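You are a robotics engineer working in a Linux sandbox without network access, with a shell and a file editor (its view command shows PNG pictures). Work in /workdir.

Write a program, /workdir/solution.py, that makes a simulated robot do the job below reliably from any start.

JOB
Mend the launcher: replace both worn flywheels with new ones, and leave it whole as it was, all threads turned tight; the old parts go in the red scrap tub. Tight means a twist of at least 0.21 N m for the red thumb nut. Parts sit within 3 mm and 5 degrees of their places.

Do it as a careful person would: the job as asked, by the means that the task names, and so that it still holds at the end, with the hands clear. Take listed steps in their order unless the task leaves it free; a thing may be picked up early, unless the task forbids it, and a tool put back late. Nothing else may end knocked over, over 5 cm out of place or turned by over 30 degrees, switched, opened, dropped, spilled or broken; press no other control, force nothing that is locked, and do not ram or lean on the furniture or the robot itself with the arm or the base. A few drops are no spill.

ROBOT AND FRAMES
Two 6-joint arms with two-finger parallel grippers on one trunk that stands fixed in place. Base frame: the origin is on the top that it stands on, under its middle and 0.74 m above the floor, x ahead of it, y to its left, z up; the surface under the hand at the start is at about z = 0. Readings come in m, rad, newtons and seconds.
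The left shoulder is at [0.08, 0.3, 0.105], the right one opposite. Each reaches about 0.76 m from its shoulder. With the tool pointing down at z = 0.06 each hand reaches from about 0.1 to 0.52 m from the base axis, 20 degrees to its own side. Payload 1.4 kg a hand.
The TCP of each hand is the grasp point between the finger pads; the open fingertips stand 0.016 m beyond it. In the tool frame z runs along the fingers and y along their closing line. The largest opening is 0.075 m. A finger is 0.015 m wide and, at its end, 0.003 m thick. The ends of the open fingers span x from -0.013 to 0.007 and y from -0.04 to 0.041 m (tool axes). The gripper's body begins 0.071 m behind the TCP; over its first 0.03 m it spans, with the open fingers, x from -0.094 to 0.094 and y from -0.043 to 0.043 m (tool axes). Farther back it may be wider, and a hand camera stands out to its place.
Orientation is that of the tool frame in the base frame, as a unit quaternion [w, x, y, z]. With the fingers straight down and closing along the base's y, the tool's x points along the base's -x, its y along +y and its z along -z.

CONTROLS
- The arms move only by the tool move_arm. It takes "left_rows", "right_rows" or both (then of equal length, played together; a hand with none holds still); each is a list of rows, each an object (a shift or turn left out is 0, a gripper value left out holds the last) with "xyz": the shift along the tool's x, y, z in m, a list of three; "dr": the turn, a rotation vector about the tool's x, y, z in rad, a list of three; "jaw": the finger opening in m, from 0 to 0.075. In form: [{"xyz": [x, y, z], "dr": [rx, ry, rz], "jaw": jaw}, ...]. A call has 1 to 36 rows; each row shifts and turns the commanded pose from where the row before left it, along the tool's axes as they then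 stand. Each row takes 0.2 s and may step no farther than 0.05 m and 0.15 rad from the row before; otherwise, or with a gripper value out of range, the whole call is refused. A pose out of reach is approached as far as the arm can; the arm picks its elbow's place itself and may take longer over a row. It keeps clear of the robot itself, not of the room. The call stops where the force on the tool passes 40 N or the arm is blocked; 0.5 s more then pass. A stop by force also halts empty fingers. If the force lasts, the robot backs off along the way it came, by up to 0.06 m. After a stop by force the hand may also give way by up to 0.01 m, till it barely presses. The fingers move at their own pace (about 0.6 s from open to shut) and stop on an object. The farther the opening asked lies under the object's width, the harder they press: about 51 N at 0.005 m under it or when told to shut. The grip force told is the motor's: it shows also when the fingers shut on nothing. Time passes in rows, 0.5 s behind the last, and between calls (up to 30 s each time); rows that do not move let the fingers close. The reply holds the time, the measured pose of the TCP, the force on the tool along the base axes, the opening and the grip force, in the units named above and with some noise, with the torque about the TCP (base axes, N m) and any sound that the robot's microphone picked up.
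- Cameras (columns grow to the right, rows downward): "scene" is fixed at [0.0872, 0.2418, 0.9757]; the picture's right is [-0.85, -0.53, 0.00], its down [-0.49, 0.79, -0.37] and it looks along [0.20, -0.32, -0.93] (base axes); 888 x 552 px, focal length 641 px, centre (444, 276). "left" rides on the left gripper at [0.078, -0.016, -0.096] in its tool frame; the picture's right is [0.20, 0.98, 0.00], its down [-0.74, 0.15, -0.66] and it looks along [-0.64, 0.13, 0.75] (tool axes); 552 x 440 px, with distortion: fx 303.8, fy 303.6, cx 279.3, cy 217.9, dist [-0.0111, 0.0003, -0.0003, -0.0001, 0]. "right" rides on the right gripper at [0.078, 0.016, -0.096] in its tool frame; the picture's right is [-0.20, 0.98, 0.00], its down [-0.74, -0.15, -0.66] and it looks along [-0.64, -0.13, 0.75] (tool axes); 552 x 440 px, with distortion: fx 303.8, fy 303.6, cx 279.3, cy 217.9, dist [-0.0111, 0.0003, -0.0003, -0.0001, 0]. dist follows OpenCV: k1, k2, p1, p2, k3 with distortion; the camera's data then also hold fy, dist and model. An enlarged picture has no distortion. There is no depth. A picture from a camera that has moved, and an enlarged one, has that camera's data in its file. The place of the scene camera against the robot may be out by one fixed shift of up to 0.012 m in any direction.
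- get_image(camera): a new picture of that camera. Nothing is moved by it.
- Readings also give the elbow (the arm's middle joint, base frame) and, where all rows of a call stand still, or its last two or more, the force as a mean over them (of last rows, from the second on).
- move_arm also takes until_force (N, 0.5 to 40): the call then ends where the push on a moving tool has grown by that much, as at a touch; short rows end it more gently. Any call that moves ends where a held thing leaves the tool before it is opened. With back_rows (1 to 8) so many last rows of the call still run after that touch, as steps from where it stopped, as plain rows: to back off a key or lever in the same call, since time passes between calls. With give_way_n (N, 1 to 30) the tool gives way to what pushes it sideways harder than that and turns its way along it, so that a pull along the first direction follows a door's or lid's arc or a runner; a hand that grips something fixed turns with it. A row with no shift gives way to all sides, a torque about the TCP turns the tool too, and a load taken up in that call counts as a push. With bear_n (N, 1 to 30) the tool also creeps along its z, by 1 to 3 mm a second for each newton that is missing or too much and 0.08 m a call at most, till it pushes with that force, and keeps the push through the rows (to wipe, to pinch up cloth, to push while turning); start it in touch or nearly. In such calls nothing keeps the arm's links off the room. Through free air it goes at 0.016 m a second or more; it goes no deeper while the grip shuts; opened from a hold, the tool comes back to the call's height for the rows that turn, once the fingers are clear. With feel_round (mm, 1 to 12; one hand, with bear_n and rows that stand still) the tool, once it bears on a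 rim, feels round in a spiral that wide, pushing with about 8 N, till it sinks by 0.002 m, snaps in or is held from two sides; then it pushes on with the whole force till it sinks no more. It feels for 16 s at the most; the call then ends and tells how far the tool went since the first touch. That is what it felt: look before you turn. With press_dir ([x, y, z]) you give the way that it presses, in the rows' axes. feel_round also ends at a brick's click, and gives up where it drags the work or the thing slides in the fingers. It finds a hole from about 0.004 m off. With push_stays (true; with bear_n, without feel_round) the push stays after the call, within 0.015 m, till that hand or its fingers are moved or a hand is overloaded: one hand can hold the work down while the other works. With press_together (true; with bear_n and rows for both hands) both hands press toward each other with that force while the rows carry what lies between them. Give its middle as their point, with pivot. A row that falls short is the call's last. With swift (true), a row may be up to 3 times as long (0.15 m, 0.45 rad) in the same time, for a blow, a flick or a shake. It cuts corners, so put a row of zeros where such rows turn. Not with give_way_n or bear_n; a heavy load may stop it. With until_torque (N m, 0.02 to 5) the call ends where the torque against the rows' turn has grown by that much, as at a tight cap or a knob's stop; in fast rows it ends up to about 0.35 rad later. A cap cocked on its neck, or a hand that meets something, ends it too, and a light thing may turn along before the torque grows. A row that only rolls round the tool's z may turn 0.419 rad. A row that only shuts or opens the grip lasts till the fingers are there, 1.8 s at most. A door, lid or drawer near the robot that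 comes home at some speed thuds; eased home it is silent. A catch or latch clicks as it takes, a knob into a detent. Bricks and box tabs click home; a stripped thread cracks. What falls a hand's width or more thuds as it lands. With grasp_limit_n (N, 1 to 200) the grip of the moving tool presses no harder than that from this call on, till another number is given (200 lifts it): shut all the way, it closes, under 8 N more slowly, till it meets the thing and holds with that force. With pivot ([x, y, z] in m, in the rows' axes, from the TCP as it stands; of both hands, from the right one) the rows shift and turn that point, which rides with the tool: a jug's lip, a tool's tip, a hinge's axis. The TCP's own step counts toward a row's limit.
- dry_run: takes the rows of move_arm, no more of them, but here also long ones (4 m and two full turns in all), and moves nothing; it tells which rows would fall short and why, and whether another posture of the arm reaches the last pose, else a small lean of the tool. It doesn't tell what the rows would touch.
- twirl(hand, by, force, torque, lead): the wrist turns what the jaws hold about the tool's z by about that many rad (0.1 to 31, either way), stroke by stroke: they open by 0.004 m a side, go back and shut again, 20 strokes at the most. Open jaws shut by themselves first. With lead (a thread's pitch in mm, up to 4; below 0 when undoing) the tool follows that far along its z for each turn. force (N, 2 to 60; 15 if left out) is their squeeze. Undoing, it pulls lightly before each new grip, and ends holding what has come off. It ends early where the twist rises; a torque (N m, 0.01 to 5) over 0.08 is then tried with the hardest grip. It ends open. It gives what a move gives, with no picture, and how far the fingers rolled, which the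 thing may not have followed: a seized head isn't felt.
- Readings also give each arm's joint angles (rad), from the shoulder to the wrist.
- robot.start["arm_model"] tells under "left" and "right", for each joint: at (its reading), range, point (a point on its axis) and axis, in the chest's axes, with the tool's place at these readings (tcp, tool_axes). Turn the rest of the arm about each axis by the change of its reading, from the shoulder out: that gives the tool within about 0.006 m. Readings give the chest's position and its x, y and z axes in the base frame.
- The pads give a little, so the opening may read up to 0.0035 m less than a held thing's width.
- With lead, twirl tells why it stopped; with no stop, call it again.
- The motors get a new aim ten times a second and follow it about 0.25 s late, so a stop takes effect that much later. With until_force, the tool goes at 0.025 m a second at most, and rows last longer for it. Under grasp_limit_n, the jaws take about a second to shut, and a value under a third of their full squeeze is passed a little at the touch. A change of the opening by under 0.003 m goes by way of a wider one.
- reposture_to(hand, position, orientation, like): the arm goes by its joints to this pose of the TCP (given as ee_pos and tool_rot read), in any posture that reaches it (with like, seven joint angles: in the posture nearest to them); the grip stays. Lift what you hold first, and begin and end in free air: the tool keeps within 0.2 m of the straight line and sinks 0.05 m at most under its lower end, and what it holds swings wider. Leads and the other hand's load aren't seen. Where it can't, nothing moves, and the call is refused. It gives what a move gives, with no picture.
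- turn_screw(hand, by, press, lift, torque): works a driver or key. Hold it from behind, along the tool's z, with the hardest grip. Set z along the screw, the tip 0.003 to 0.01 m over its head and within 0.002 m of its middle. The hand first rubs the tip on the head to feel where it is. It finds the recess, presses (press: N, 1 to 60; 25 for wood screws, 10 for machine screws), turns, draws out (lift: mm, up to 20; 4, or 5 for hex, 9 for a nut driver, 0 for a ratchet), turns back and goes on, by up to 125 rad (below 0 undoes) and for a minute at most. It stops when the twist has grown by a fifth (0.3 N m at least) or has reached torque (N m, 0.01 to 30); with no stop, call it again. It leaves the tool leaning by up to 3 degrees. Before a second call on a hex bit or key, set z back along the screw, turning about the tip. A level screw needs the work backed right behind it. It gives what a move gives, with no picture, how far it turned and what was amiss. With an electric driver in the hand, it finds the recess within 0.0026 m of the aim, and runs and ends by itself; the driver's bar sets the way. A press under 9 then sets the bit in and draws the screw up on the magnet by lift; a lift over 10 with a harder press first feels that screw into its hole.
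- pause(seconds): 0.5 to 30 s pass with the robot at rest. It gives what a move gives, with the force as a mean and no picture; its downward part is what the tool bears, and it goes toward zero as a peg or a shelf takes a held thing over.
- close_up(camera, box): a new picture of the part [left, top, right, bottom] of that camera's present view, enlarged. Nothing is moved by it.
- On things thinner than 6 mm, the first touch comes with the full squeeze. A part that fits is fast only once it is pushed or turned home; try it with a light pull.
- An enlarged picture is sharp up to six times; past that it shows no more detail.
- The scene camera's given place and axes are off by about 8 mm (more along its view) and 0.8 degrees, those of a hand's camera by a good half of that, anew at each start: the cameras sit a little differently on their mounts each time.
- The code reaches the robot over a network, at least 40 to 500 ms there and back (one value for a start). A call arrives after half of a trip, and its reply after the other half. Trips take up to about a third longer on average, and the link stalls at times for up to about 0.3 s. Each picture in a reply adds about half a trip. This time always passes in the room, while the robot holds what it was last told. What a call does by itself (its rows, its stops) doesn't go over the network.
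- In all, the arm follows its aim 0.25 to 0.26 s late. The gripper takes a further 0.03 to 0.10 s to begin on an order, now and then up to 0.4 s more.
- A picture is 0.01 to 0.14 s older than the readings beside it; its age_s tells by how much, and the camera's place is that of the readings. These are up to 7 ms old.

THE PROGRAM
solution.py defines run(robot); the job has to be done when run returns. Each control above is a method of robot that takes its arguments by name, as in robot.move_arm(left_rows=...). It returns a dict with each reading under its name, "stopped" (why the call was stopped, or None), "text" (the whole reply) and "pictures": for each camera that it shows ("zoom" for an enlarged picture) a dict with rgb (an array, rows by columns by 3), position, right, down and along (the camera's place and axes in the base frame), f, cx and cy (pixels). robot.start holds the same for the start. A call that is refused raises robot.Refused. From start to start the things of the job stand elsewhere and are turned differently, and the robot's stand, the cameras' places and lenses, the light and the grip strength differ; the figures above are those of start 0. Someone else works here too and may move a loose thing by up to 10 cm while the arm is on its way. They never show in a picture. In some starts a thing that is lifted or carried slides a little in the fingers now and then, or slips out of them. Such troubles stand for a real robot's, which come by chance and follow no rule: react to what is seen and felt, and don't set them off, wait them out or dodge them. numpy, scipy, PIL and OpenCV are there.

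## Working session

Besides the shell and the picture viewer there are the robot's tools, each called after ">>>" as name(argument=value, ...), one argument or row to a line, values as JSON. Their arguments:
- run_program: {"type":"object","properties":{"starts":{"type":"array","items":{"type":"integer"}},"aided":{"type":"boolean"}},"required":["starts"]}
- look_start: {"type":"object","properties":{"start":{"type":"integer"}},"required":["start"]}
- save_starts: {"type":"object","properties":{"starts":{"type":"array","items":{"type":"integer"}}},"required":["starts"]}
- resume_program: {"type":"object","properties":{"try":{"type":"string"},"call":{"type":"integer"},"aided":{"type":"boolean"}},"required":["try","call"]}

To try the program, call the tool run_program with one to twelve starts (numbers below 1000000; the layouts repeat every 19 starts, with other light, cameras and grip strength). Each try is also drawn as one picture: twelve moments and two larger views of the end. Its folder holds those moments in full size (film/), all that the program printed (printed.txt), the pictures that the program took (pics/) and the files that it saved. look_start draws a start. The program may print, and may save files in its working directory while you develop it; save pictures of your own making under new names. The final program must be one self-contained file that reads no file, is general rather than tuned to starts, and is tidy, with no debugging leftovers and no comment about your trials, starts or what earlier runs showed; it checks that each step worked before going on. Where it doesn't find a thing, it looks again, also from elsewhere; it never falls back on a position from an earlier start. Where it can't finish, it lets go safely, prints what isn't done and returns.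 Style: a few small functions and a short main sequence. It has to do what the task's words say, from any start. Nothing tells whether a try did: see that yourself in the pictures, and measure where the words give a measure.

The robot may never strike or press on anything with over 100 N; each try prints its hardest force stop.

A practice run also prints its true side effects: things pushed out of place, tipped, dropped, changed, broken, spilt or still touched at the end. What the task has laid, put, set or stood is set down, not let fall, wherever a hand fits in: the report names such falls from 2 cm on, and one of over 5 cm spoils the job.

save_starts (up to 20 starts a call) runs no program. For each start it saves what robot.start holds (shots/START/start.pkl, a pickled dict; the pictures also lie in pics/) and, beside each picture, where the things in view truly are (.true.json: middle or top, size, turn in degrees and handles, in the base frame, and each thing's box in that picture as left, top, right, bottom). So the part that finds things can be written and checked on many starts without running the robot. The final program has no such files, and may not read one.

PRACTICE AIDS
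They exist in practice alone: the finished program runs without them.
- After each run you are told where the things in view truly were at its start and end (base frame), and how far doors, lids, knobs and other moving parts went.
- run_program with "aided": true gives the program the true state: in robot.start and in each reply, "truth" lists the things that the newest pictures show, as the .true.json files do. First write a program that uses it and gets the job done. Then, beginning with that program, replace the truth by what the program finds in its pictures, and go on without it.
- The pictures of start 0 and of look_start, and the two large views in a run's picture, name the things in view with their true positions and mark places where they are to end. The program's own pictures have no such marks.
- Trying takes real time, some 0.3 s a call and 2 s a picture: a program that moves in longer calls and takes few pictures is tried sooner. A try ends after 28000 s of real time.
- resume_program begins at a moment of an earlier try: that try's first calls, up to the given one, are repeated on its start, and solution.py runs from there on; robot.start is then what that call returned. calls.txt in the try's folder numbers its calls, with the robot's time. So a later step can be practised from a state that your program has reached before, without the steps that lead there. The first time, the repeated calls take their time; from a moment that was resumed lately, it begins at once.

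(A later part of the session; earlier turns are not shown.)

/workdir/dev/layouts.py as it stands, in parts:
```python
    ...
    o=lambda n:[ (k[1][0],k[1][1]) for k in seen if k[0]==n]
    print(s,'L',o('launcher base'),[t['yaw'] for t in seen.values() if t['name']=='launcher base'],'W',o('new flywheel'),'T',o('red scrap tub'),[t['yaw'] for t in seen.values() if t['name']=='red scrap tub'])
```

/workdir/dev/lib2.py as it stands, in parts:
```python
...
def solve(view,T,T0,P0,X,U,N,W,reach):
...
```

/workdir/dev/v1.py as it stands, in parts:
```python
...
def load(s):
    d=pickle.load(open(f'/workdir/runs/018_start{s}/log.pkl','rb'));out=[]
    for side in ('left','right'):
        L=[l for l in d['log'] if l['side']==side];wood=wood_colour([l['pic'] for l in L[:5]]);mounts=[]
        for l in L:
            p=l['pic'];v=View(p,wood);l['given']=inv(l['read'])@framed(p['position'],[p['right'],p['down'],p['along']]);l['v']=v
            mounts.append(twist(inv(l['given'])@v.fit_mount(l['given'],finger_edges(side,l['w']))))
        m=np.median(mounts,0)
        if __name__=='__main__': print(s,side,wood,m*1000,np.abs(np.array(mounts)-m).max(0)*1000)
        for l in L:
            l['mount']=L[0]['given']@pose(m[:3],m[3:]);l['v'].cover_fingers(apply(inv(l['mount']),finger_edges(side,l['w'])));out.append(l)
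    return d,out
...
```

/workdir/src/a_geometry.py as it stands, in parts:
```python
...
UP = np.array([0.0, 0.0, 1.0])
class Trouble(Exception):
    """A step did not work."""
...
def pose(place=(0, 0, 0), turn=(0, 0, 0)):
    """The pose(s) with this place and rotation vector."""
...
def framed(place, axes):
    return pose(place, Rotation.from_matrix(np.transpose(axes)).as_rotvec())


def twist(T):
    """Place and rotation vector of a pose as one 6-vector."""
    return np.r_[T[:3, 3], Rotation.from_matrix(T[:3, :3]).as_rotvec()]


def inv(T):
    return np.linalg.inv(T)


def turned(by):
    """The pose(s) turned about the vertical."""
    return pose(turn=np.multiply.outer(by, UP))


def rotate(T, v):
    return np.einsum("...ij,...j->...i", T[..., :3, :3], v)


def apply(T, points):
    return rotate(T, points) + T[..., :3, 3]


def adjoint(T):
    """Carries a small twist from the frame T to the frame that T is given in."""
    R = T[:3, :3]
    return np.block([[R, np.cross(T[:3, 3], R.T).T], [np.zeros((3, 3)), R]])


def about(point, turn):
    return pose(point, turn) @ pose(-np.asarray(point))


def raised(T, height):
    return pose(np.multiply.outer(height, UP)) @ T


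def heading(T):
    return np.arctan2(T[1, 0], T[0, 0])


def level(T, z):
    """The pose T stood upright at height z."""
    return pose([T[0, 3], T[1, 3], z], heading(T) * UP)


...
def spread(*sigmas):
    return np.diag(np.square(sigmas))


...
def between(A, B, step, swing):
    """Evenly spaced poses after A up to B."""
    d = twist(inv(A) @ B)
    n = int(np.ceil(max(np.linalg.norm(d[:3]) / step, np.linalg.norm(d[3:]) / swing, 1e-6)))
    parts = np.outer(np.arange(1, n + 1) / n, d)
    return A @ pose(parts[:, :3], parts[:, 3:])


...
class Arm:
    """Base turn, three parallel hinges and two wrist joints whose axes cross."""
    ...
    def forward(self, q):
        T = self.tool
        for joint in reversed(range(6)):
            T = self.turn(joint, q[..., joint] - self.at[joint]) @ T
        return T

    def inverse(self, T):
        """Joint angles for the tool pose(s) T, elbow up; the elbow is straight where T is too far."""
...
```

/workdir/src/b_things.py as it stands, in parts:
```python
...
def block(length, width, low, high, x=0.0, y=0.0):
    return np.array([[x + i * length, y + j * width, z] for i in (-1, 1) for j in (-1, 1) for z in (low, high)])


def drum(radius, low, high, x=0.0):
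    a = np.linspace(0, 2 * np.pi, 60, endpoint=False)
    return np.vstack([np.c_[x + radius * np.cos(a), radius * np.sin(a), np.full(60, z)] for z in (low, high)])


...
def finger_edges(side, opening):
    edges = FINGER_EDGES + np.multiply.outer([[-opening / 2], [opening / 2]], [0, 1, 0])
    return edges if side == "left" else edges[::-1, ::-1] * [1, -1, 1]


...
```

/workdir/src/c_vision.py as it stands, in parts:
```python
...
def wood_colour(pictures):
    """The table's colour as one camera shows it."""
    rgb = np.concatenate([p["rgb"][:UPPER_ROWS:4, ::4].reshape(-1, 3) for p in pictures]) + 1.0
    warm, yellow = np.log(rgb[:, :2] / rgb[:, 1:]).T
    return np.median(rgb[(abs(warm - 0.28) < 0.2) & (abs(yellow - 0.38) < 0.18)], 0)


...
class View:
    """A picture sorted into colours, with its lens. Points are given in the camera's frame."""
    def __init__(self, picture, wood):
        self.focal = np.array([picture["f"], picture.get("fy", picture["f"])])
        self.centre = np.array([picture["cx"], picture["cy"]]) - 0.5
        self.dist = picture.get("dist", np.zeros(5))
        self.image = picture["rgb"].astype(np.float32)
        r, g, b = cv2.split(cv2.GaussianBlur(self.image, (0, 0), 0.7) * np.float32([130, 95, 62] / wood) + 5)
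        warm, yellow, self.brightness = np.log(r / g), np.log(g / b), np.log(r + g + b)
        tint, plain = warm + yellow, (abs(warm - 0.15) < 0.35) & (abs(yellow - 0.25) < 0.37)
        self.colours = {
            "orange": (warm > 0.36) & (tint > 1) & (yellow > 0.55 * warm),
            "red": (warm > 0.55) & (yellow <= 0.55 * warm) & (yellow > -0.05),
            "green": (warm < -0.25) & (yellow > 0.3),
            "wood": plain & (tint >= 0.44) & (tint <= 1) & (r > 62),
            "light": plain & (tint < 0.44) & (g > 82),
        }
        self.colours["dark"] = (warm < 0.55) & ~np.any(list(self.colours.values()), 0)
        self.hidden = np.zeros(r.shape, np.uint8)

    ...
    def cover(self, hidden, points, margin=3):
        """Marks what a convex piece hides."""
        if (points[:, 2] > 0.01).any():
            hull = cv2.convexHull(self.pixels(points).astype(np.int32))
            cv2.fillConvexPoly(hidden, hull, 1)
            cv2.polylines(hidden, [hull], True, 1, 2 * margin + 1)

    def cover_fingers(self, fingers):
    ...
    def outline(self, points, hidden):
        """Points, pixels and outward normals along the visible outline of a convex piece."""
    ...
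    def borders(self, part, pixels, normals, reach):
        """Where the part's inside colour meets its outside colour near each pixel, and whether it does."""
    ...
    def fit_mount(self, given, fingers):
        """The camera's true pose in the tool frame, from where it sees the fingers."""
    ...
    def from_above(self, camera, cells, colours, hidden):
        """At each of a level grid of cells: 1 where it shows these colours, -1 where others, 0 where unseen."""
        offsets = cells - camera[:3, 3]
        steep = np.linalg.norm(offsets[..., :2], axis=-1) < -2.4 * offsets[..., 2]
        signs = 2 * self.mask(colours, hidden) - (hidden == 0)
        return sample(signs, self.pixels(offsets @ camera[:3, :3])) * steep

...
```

View /tmp/a.png

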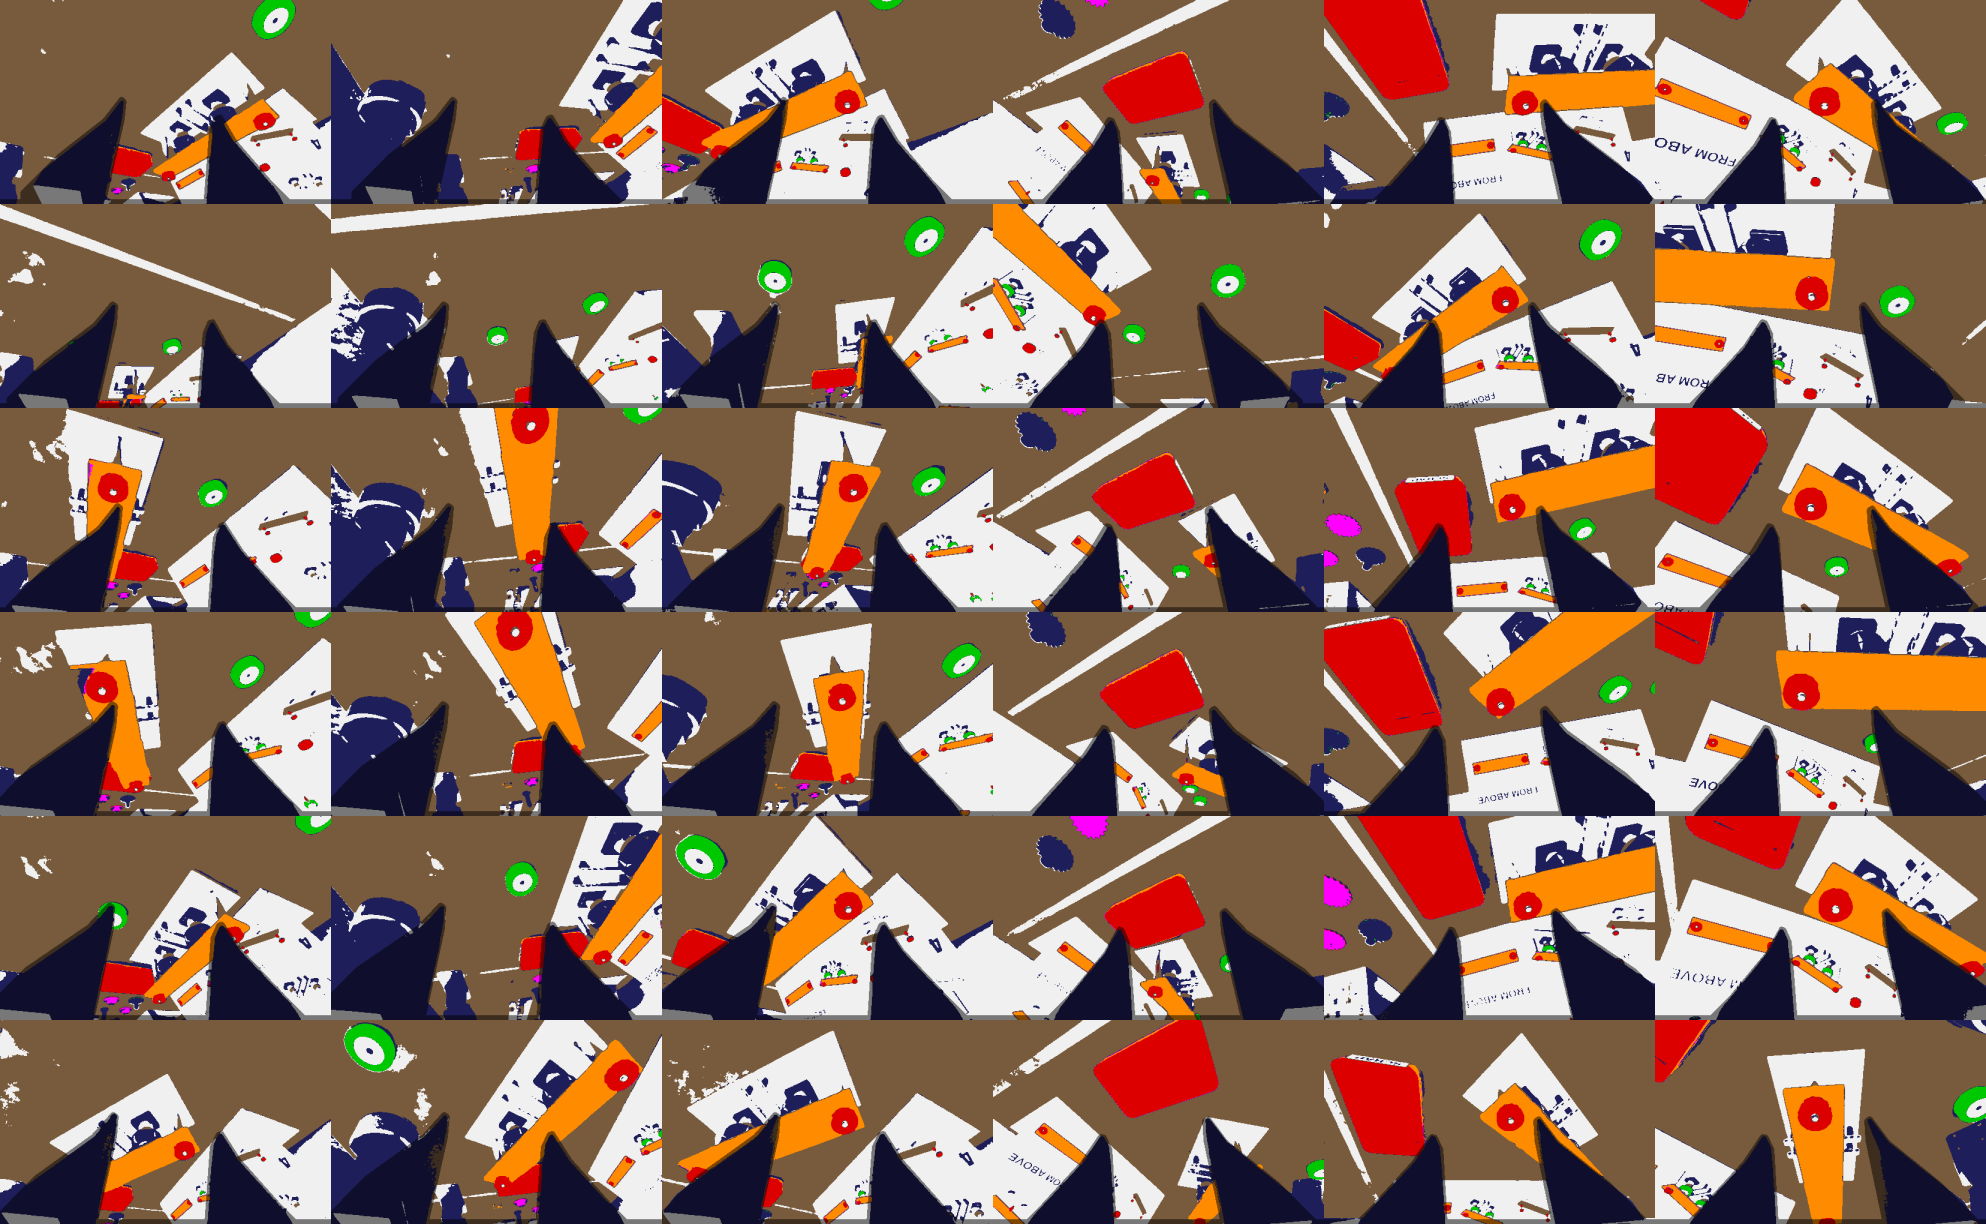

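```bash
cd /workdir && sed -i 's/(tint >= 0.44) \& (tint <= 1)/(tint >= 0.41) \& (tint <= 1)/; s/(tint < 0.44)/(tint < 0.41)/' src/c_vision.py && python3 - <<'E'
s=open('/workdir/src/a_geometry.py').read()
s=s.replace('''def heading(T):
    return np.arctan2(T[1, 0], T[0, 0])


def level(T, z):
    """The pose T stood upright at height z."""
    return pose([T[0, 3], T[1, 3], z], heading(T) * UP)
''','''def heading(T):
    return np.arctan2(T[..., 1, 0], T[..., 0, 0])


def upright(T):
    return pose(T[..., :3, 3]) @ turned(heading(T))
''')
open('/workdir/src/a_geometry.py','w').write(s)
E
cat > src/d_hand.py <<'E'


# ---------------------------------------------------------------- hands

def camera_pose(picture):
    return framed(picture["position"], [picture["right"], picture["down"], picture["along"]])


def pointing_down(place, yaw=0.0, tilt=0.0):
    """A tool pose with the fingers down and tilted forward about their closing line."""
    return pose(place) @ turned(yaw) @ pose(turn=[0, np.pi - tilt, 0])


class Hand:
    """An arm with its gripper and camera. It is given true poses, and allows for the errors of its readings."""
    LEANS = np.array(sorted(np.arange(-0.6, 1.2, 0.02), key=abs))

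    def __init__(self, robot, side):
        self.robot, self.side, self.arm = robot, side, Arm(robot.start, side)
        self.outward = 1 if side == "left" else -1
        self.errors = np.zeros(9)  # six joint offsets and a shift of the base
        self.sent = self.wood = None
        self.load = self.hold = None  # what it holds, and the tool's pose in that thing's frame
        self.take(robot.start)
        self.mount = inv(self.arm.forward(self.q)) @ camera_pose(robot.start["pictures"][side])

    def take(self, reply):
        w, *xyz = reply[self.side + "_tool_rot"]
        self.q = self.arm.inverse(pose(reply[self.side + "_ee_pos"], Rotation.from_quat([*xyz, w]).as_rotvec()))
        self.opening, self.twist, self.text = reply[self.side + "_width"], reply[self.side + "_moment"][2], reply["text"]

    def at(self, q, errors=None):
        errors = self.errors if errors is None else errors
        return pose(errors[6:]) @ self.arm.forward(q + errors[:6])

    @property
    def tool(self):
        return self.at(self.q)

    def joints(self, T):
        return self.arm.inverse(pose(-self.errors[6:]) @ T) - self.errors[:6]

    def slack(self, T):
        """How far the pose(s) T keep the joints from their limits; below 0 is out of reach."""
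        q = self.joints(T)
        return np.minimum(q - self.arm.low, self.arm.high - q).min(-1)

    def polar(self, T):
        x, y = np.moveaxis(T[..., :2, 3] - self.arm.points[0, :2], -1, 0)
        return np.hypot(x, y), np.arctan2(y, x)

    def station(self, radius, azimuth, height, roll=0.0, tilt=0.0):
        """A tool pose given about the arm's base."""
        place = self.arm.points[0] * [1, 1, 0] + [radius * np.cos(azimuth), radius * np.sin(azimuth), height]
        return pointing_down(place, azimuth + roll, tilt)

    def leaned(self, T):
        """The pose(s) T, leaned about the TCP as little as it takes to reach them."""
        axis = rotate(turned(self.polar(T)[1]), [0, -1, 0])
        options = about(T[..., None, :3, 3], self.LEANS[:, None] * axis[..., None, :]) @ T[..., None, :, :]
        best = np.minimum(self.slack(options), 0).argmax(-1)
        return np.take_along_axis(options, best[..., None, None, None], -3)[..., 0, :, :]

    def play(self, *steps, afresh=False, swing=0.14, **options):
        """Goes through poses; a number sets the jaws. Afresh, the way counts from where the tool really is."""
        if afresh or self.sent is None:
            self.sent = self.arm.forward(self.q)
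        rows = []
        for step in steps:
            if np.isscalar(step):
                rows.append({"jaw": float(step)})
                continue
            for T in between(self.sent, self.arm.forward(self.joints(step)), 0.045, swing):
                change, self.sent = twist(inv(self.sent) @ T).tolist(), T
                rows.append({"xyz": change[:3], "dr": change[3:]})
        for first in range(0, len(rows), 36):
            reply = self.robot.move_arm(**{self.side + "_rows": rows[first:first + 36]}, **options)
            self.take(reply)
            if reply["stopped"] or "out of reach" in reply["text"]:
                self.sent = None
            if reply["stopped"]:
                return False
        return True

    def miss(self, T):
        """The shift and turn, in the base axes, that the tool lacks to T."""
        return np.r_[T[:3, 3] - self.tool[:3, 3], twist(T @ inv(self.tool))[3:]]

    def settle(self, T, within):
        """Comes down on T till it is there; always from above, so that friction acts the same way."""
        for _ in range(5):
            self.play(raised(T, 0.008), raised(T, 0.004), T, afresh=True)
            miss = self.miss(T)
            if np.linalg.norm(miss[:2]) < within and abs(miss[2]) < 2 * within and max(abs(miss[3:])) < 12 * within:
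                return
        if np.linalg.norm(miss[:3]) > 0.004:
            raise Trouble(f"the {self.side} hand does not get to its place")

    def shoot(self):
        return self.robot.get_image(camera=self.side)["pictures"][self.side], self.q, self.opening

    def get_to_know(self, shots):
        """Learns the camera's colours and how it sits on the gripper."""
        self.wood = wood_colour([picture for picture, _, _ in shots])
        mounts = [View(picture, self.wood).fit_mount(self.mount, finger_edges(self.side, opening))
                  for picture, _, opening in shots]
        change = np.median([twist(inv(self.mount) @ mount) for mount in mounts], 0)
        self.mount = self.mount @ pose(change[:3], change[3:])

    def view(self, shot=None):
        picture, q, opening = shot or self.shoot()
        view = View(picture, self.wood)
        view.hand, view.q = self, q
        view.cover_fingers(apply(inv(self.mount), finger_edges(self.side, opening)))
        return view

    def camera(self, view, errors=None):
        return self.at(view.q, errors) @ self.mount
E
cat > src/e_bench.py <<'E'


# ---------------------------------------------------------------- what is known of the bench

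CELL = 0.002
CELLS = np.stack(np.broadcast_arrays(*np.mgrid[-0.12:0.68:CELL, -0.8:0.8:CELL], 0.0), -1)
GAPS = np.arange(0, 0.0241, 0.004)


def cell_of(points):
    index = np.rint((points[..., :2] - CELLS[0, 0, :2]) / CELL).astype(np.int32)
    return np.clip(index, 0, np.int32(CELLS.shape[:2]) - 1)


def footprint(points):
    mask = np.zeros(CELLS.shape[:2], np.uint8)
    return cv2.fillConvexPoly(mask, cv2.convexHull(cell_of(points)[:, ::-1].copy()), 1)


def grown(image, by):
    size = 2 * round(by / CELL) + 1
    return cv2.dilate(image, cv2.getStructuringElement(cv2.MORPH_ELLIPSE, (size, size)))


class Thing:
    """Its place is None while it is held or lost; its seat is given in the launcher's frame."""

    def __init__(self, kind, seat=None, seated=False):
        self.kind, self.name, self.seat, self.seated = kind, kind.name, seat, seated
        self.place = self.last_place = None


class Bench:
    """The things, the free table, and a Kalman filter of both hands' errors and the launcher's x, y and yaw."""
    HAND_DOUBT = [0.02, 0.015, 0.015, 0.05, 0.05, 0.05, 0.012, 0.012, 0.008]
    LOOK_NOISE = spread(0.001, 0.001, 0.001, 0.005, 0.005, 0.005)
    LOOSE = spread(0.02, 0.02, 0.001, 0.005, 0.005, 0.15)

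    def __init__(self, robot):
        self.hands = [Hand(robot, "left"), Hand(robot, "right")]
        self.state, self.doubt = np.zeros(21), spread(*self.HAND_DOUBT, *self.HAND_DOUBT, 0.05, 0.05, 0.2)
        self.hands[0].errors, self.hands[1].errors = self.state[:9], self.state[9:18]
        self.launcher, self.tub = Thing(LAUNCHER), Thing(TUB)
        self.guard = Thing(GUARD, pose([0, 0, 0.1]), True)
        self.nuts = [Thing(NUT, pose([x, 0, 0.108]), True) for x in (-STUD, STUD)]
        self.worn = [Thing(WORN, pose([x, 0, 0.059]), True) for x in (-SHAFT, SHAFT)]
        self.new = [Thing(NEW), Thing(NEW)]
        self.things = [*self.nuts, self.guard, *self.worn, *self.new, self.tub, self.launcher]
        self.bare = np.zeros(CELLS.shape[:2], bool)

    def set_launcher(self, place):
        self.launcher.place = place
        for thing in self.things:
            if thing.seated:
                thing.place = place @ thing.seat

    def launcher_pushed(self, by=0.002):
        self.doubt[18:, 18:] += spread(by, by, 5 * by)

    def parts(self, thing):
        """The parts of a thing; the launcher's include whatever sits on it."""
        if thing is not self.launcher:
            return thing.kind.parts
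        riders = [part._replace(points=apply(rider.seat, part.points), inside="" if rider.kind is WORN else part.inside)
                  for rider in self.things if rider.seated for part in rider.kind.parts]
        return sorted(riders + LAUNCHER.parts, key=lambda part: -part.points[:, 2].mean())

    def expected(self, view, thing):
        """The thing's pose in the camera's frame, its slopes to the filter's state, and its covariance."""
        hand = view.hand

        def relative(state):
            place = pose([*state[18:20], 0], state[20] * UP) if thing is self.launcher else thing.place
            return inv(hand.camera(view, state[:9] if hand is self.hands[0] else state[9:18])) @ place

        T = relative(self.state)
        J = np.transpose([twist(inv(T) @ relative(self.state + step)) for step in 1e-5 * np.eye(21)]) / 1e-5
        A = adjoint(inv(hand.mount @ T))
        return T, J, J @ self.doubt @ J.T + A @ self.LOOK_NOISE @ A.T

    def spot(self, view, thing, near=None):
        """Score and place of the best match for a thing; a match close to the place near counts for more."""
        covered = thing is self.launcher and self.guard.seated
        pattern, base = (GUARD.pattern, self.guard.seat[2, 3]) if covered else (thing.kind.pattern, 0.0)
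        cells = CELLS[::2, ::2]
        wanted = np.ones(cells.shape[:2])
        if near is not None:
            wanted -= np.minimum(np.linalg.norm(cells - near[:3, 3] * [1, 1, 0], axis=-1), 0.3)
        for twin in self.things:
            if twin is not thing and twin.kind is thing.kind and twin.place is not None:
                wanted *= np.linalg.norm(cells[..., :2] - twin.place[:2, 3], axis=-1) > 1.5 * pattern.length
        score, place = view.spot(view.hand.camera(view), pattern, base, cells, wanted)
        if place is None:
            return 0.0, None
        flipped = near is not None and np.cos(heading(place) - heading(near)) < 0
        return score, raised(place, -base) @ turned(np.pi * flipped)

    def locate(self, view, thing):
        """Sets the thing's place from a picture, and tells how sure that is (m); None if it isn't seen."""
        camera, parts = view.hand.camera(view), self.parts(thing)
        T, _, doubt = self.expected(view, thing)
        score, spotted = self.spot(view, thing, camera @ T)
        starts = [T] + ([inv(camera) @ spotted] if score > 0.3 else [])
        fit = max((view.fit(parts, start, doubt + self.LOOSE) for start in starts), key=lambda fit: fit.good)
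        if fit.good < (60 if thing is self.launcher else 14) or fit.good < 0.5 * fit.shown:
            return None
        if thing is self.launcher:
            after = self.learn(view, fit)
        else:
            thing.place, after = upright(camera @ fit.pose), inv(inv(doubt + self.LOOSE) + 0.3 * fit.weight)
        arm = thing.kind.pattern.length - thing.kind.pattern.width
        return np.sqrt(after[0, 0] + after[1, 1] + after[5, 5] * arm ** 2)

    def learn(self, view, fit):
        """Updates the filter from a fit of the launcher; returns the covariance of where it was seen."""
        T, J, doubt = self.expected(view, self.launcher)
        miss, weight = twist(inv(T) @ fit.pose), 0.3 * fit.weight
        if miss @ weight @ np.linalg.solve(np.eye(6) + doubt @ weight, miss) > 40:
            self.launcher_pushed(max(0.003, np.linalg.norm(miss[:2]), abs(miss[5]) / 5))
            T, J, doubt = self.expected(view, self.launcher)
        fit, before = view.fit(self.parts(self.launcher), T, doubt, fit.pose, (4, 3)), self.state.copy()
        for _ in range(3):
            gain = self.doubt @ J.T @ inv(doubt)
            self.state[:] = before + gain @ (twist(inv(T) @ fit.pose) + J @ (self.state - before))
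            T, J, doubt = self.expected(view, self.launcher)
        gain, after = self.doubt @ J.T @ inv(doubt), inv(inv(doubt) + 0.3 * fit.weight)
        self.doubt -= gain @ (doubt - after) @ gain.T
        self.set_launcher(view.hand.camera(view) @ fit.pose)
        return after

    def find(self, views, thing, near=None):
        """Looks through pictures for a thing, wherever it is; tells whether it was found."""
        matches = sorted(((*self.spot(view, thing, near), view) for view in views), key=lambda match: -match[0])
        for score, place, view in matches:
            if score < 0.35:
                break
            thing.place = place
            if thing is self.launcher:
                self.state[18:] = *place[:2, 3], heading(place)
            if self.locate(view, thing):
                return True
        thing.place = None
        return False

    def note_table(self, view):
        """Marks where the picture shows bare table, and where something coloured that isn't known."""
        camera, hidden = view.hand.camera(view), view.hidden.copy()
        for thing in self.things:
            if thing.place is not None:
                view.cover(hidden, apply(inv(camera) @ thing.place, np.vstack([p.points for p in thing.kind.parts])), 8)
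        self.bare |= view.from_above(camera, CELLS, "wood", hidden) > 0.9
        self.bare &= view.from_above(camera, CELLS, "green red orange", hidden) < 0.9

    def heights(self, without=None):
        """Maps of how high things stand within each of GAPS of a cell; the unknown counts as standing."""
        known, owned = np.full(CELLS.shape[:2], -1, np.float32), np.zeros(CELLS.shape[:2], np.uint8)
        for thing in self.things:
            if thing.place is not None:
                for points in TUB_WALLS if thing is self.tub else [part.points for part in thing.kind.parts]:
                    points = apply(thing.place, points)
                    mask = footprint(points)
                    owned |= mask
                    if thing is not without:
                        known[mask > 0] = np.maximum(known[mask > 0], points[:, 2].max())
        free = cv2.morphologyEx(self.bare | grown(owned, 0.046), cv2.MORPH_CLOSE, np.ones((7, 7)))
        depth = CELL * cv2.distanceTransform(1 - free, cv2.DIST_L2, 5)
        tallest = np.where(CELLS[..., 0] > 0.38, 0.28, 0.07)  # leaflets stand at the back
        known = np.where(free, known, np.minimum(0.03 + 2 * depth, tallest))
        robot = [drum(0.055, 0, 0.5)]
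        for hand in self.hands:
            base = hand.arm.points[0] * [1, 1, 0]
            robot += [drum(0.045, 0, 0.16) + base, block(0.04, 0.1, 0, 0.06) + base]
        for points in robot:
            known = np.maximum(known, np.where(footprint(points), points[:, 2].max(), -1))
        return np.array([grown(np.float32(known), gap) for gap in GAPS])


def tightness(heights, poses, points):
    """0 where points riding on each pose have ample room to their sides, up to 1 where they touch something."""
    points = points @ np.swapaxes(poses[..., :3, :3], -1, -2) + poses[..., None, :3, 3]
    i, j = np.moveaxis(cell_of(points), -1, 0)
    return np.mean([(points[..., 2] < height[i, j]).any(-1) for height in heights], 0)
E
cat > dev/base.py <<'E'
import pickle,sys,time,glob
for f in sorted(glob.glob('/workdir/src/*.py')): exec(compile(open(f).read(),f,'exec'))
np.set_printoptions(precision=3,suppress=True,linewidth=200)
def draw(view,T,parts,im=None):
    if im is None:
        im=view.image.astype(np.uint8);im[view.hidden>0]=im[view.hidden>0]//2+np.uint8([0,0,50])
    hidden=view.hidden.copy()
    for p in parts:
        e,u,n=view.outline(apply(T,p.points),hidden);view.cover(hidden,apply(T,p.points))
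        ok=np.zeros(len(u),bool)
        if p.inside and len(u):
            w,ok=view.borders(p,u,n,3);ok&=np.linalg.norm(w-u,axis=1)<1.2
        for a,o in zip(u,ok): cv2.circle(im,tuple(np.rint(a*16).astype(int).tolist()),12,((0,255,255) if o else (255,255,0)) if p.inside else (0,0,255),-1,cv2.LINE_AA,4)
    return im
class Fake:
    def __init__(s,n): s.start=pickle.load(open(f'/workdir/shots/{n%19}/start.pkl','rb'))
def grid(ims,cols,path='/tmp/a.png'):
    ims=list(ims)
    while len(ims)%cols: ims.append(ims[0]*0)
    cv2.imwrite(path,np.vstack([np.hstack(ims[i:i+cols]) for i in range(0,len(ims),cols)])[...,::-1])
E
cat > dev/v2.py <<'E'
exec(open('/workdir/dev/base.py').read())
maps=[]
for s in map(int,sys.argv[1:]):
    d=pickle.load(open(f'/workdir/runs/018_start{s}/log.pkl','rb'));B=Bench(Fake(s));views=[];near=[];t0=time.time()
    for H in B.hands:
        L=[l for l in d['log'] if l['side']==H.side];shots=[(l['pic'],H.arm.inverse(l['read']),l['w']) for l in L]
        H.get_to_know(shots[:5]);views+=[H.view(x) for x in shots[:5]];near+=[H.view(x) for x in shots[5:]]
    print(s,'found',B.find(views,B.launcher),twist(B.launcher.place),round(time.time()-t0,1))
    ims=[];out=[]
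    for v in near+views:
        T,J,S=B.expected(v,B.launcher);r=B.locate(v,B.launcher)
        if r:
            P=inv(v.hand.camera(v))@B.launcher.place;f=v.fit(B.parts(B.launcher),P,S,None,(3,));A=adjoint(v.hand.mount@T);e=A@twist(inv(T)@P)
            out.append(f"{v.hand.side[0]} {f.good}/{f.shown} {r*1000:.1f} e{np.linalg.norm(e[:3])*1000:.1f}/{np.degrees(np.linalg.norm(e[3:])):.1f}")
            ims.append(draw(v,P,B.parts(B.launcher))[:340])
        else: out.append(v.hand.side[0]+' -')
    print('  ',' | '.join(out))
    tr={(t['name'],tuple(t.get('centre',t.get('top')))):t for l in d['log'] for t in l['truth']}
    for th in [B.launcher,B.tub]+B.new:
        ok=th is B.launcher or B.find(views+near,th)
        c=[np.array(k[1][:2]) for k in tr if k[0].endswith(th.name) or (th is B.launcher and k[0]=='launcher base')]
        print('  ',th.name,ok and (min((th.place[:2,3]-x for x in c),key=np.linalg.norm)*1000).round(1),end=';')
    for v in views+near: B.note_table(v)
    h=B.heights()[0];print(round(time.time()-t0,1))
    maps.append(cv2.applyColorMap(np.uint8(np.clip((h+0.02)*850,0,255)),cv2.COLORMAP_TURBO)[::-1,::-1,::-1][30:,90:-50])
grid(maps,3);grid(ims[:9],3,'/tmp/b.png')
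E
python3 dev/v2.py 1 2 3 8 9 12 17 18
```

```text
1 found True [ 0.405  0.089 -0.     0.    -0.     1.354] 5.7
   l 193/257 0.5 e11.9/0.4 | l 173/193 0.7 e1.2/0.3 | l 182/235 1.0 e1.4/0.3 | r 211/247 0.6 e6.0/3.4 | r 225/252 0.5 e2.9/0.5 | r 183/229 0.4 e0.3/0.2 | l - | l 122/150 1.0 e1.9/0.5 | l 167/204 0.8 e1.2/0.3 | l 116/142 1.2 e2.3/0.5 | l 112/140 1.1 e0.7/0.4 | r - | r - | r 87/100 1.5 e2.5/0.3 | r 115/137 1.3 e1.2/0.1 | r 79/94 1.3 e1.3/0.1
   launcher [ 1.2 -7.5];   scrap tub [ 1.3 -6. ];   new flywheel [-1.4 -7.3];   new flywheel [ 2.  -6.6];19.4
2 found True [ 0.275  0.006 -0.    -0.001 -0.     0.849] 5.6
   l 226/267 0.5 e24.7/5.0 | l 180/201 0.7 e2.3/0.2 | l 183/218 1.0 e2.5/0.4 | r 209/223 0.6 e2.9/0.2 | r 187/208 0.5 e1.3/0.3 | r 284/291 0.4 e0.8/0.1 | l - | l - | l 98/143 1.3 e2.3/0.2 | l 187/224 0.7 e3.2/0.4 | l 163/223 0.7 e0.6/0.5 | r - | r - | r 115/149 1.0 e1.2/0.3 | r 165/204 0.7 e0.5/0.3 | r 174/196 0.6 e0.5/0.3
   launcher [-12.7   5.7];   scrap tub [-8.1  6.3];   new flywheel [-14.1   3.8];   new flywheel [-20.3   8.2];19.2
3 found True [ 0.386 -0.31   0.     0.    -0.     1.68 ] 5.1
   l 70/90 2.4 e19.0/3.8 | l 115/139 1.4 e2.6/0.4 | l 108/141 1.5 e1.6/0.2 | r 230/262 0.4 e1.9/0.6 | r 193/217 0.6 e1.6/0.3 | r 192/223 0.9 e0.6/0.3 | l - | l - | l - | l - | l - | r 133/167 1.0 e0.7/0.7 | r 197/226 0.6 e0.4/0.2 | r 156/185 0.8 e0.2/0.4 | r - | r 88/122 1.1 e1.1/0.5
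   launcher [ 0.2 -2.5];   scrap tub False;   new flywheel [3.7 1.3];   new flywheel [ 6.7 -4.8];17.1
8 found True [ 0.222  0.07  -0.    -0.001  0.     1.779] 5.4
   l 208/269 0.6 e18.5/3.9 | l 228/270 0.4 e1.4/0.4 | l 249/286 0.4 e1.0/0.3 | r 202/244 0.5 e4.5/0.6 | r 245/269 0.5 e0.5/0.2 | r 275/301 0.4 e1.9/0.3 | l - | l - | l 216/258 0.5 e1.4/0.2 | l 193/214 0.8 e0.7/0.3 | l 208/282 0.4 e0.4/0.3 | r - | r - | r 84/89 1.1 e2.5/0.6 | r 152/178 0.9 e1.1/0.2 | r 170/202 0.6 e0.8/0.3
   launcher [7.9 0.1];   scrap tub [ 3.  -1.1];   new flywheel [8.4 1.6];   new flywheel [7.2 2.2];17.8
9 found True [0.268 0.085 0.    0.    0.    2.086] 5.8
   l 235/269 0.5 e3.2/0.5 | l 267/283 0.3 e1.6/0.4 | l 248/259 0.4 e0.6/0.2 | r 176/199 1.0 e11.1/3.6 | r 213/230 0.4 e1.0/0.4 | r 199/236 1.0 e0.7/0.1 | l - | l - | l 230/277 0.5 e1.2/0.3 | l 230/242 0.6 e1.1/0.4 | l 224/248 0.4 e0.8/0.3 | r - | r - | r 80/103 1.4 e2.7/0.5 | r 157/181 1.0 e2.4/0.1 | r 144/172 0.8 e0.7/0.4
   launcher [8.7 0.9];   scrap tub [6.6 0.6];   new flywheel [7.3 3. ];   new flywheel [-1.3  4.7];19.0
12 found True [ 0.309 -0.084  0.     0.001 -0.     2.552] 5.2
   l 245/292 0.5 e10.4/2.0 | l 276/295 0.4 e2.0/0.5 | l 246/257 0.4 e0.5/0.1 | r 211/234 0.4 e3.0/0.5 | r 182/224 0.6 e1.3/0.6 | r 214/237 0.9 e0.8/0.3 | l - | l - | l 80/108 1.6 e4.4/0.8 | l 127/149 1.0 e1.3/0.1 | l 148/168 0.9 e1.8/0.4 | r - | r 106/130 1.2 e6.0/0.8 | r 153/171 0.8 e0.9/0.5 | r 223/247 0.7 e0.9/0.3 | r 220/250 0.6 e1.5/0.4
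   launcher [ 1.1 -6.9];   scrap tub [-5.6 -9.1];   new flywheel [ 3.8 -1.3];   new flywheel [ 0.4 -4.7];18.7
17 found True [ 0.386  0.065 -0.     0.     0.     1.512] 5.4
   l 191/233 0.5 e2.2/0.4 | l 162/204 0.8 e2.3/0.2 | l 179/229 0.9 e1.6/0.0 | r 164/213 0.9 e9.5/3.4 | r 234/259 0.5 e2.8/0.8 | r 257/278 0.4 e0.9/0.3 | l - | l 119/145 0.9 e0.9/0.3 | l 145/192 0.8 e0.8/0.3 | l 117/164 1.4 e1.2/0.3 | l 107/137 1.2 e0.7/0.4 | r - | r - | r 97/117 1.3 e1.3/0.3 | r 127/141 1.3 e1.8/0.3 | r 94/113 1.1 e0.8/0.2
   launcher [-2.9 -1.5];   scrap tub [-3.6 -0.2];   new flywheel [-2.6 -0.5];   new flywheel [-2.  -1.1];18.2
18 found True [ 0.262  0.053  0.    -0.     0.     0.969] 5.1
   l 242/278 0.4 e5.3/0.5 | l 186/196 0.7 e1.3/0.4 | l 200/229 0.8 e1.4/0.2 | r 209/234 0.6 e6.6/1.2 | r 189/225 0.5 e0.7/0.2 | r 297/312 0.4 e0.8/0.2 | l - | l 79/122 1.1 e2.6/0.4 | l 160/186 0.6 e0.5/0.2 | l 213/277 0.5 e1.0/0.5 | l 218/290 0.5 e0.4/0.3 | r - | r - | r 72/92 1.4 e1.7/0.6 | r 128/151 0.9 e1.5/0.2 | r 185/205 0.6 e1.3/0.2
   launcher [-2.6 -0.3];   scrap tub [1.5 0.9];   new flywheel [-2.6 -1.6];   new flywheel [-5.6  3.5];18.3
```

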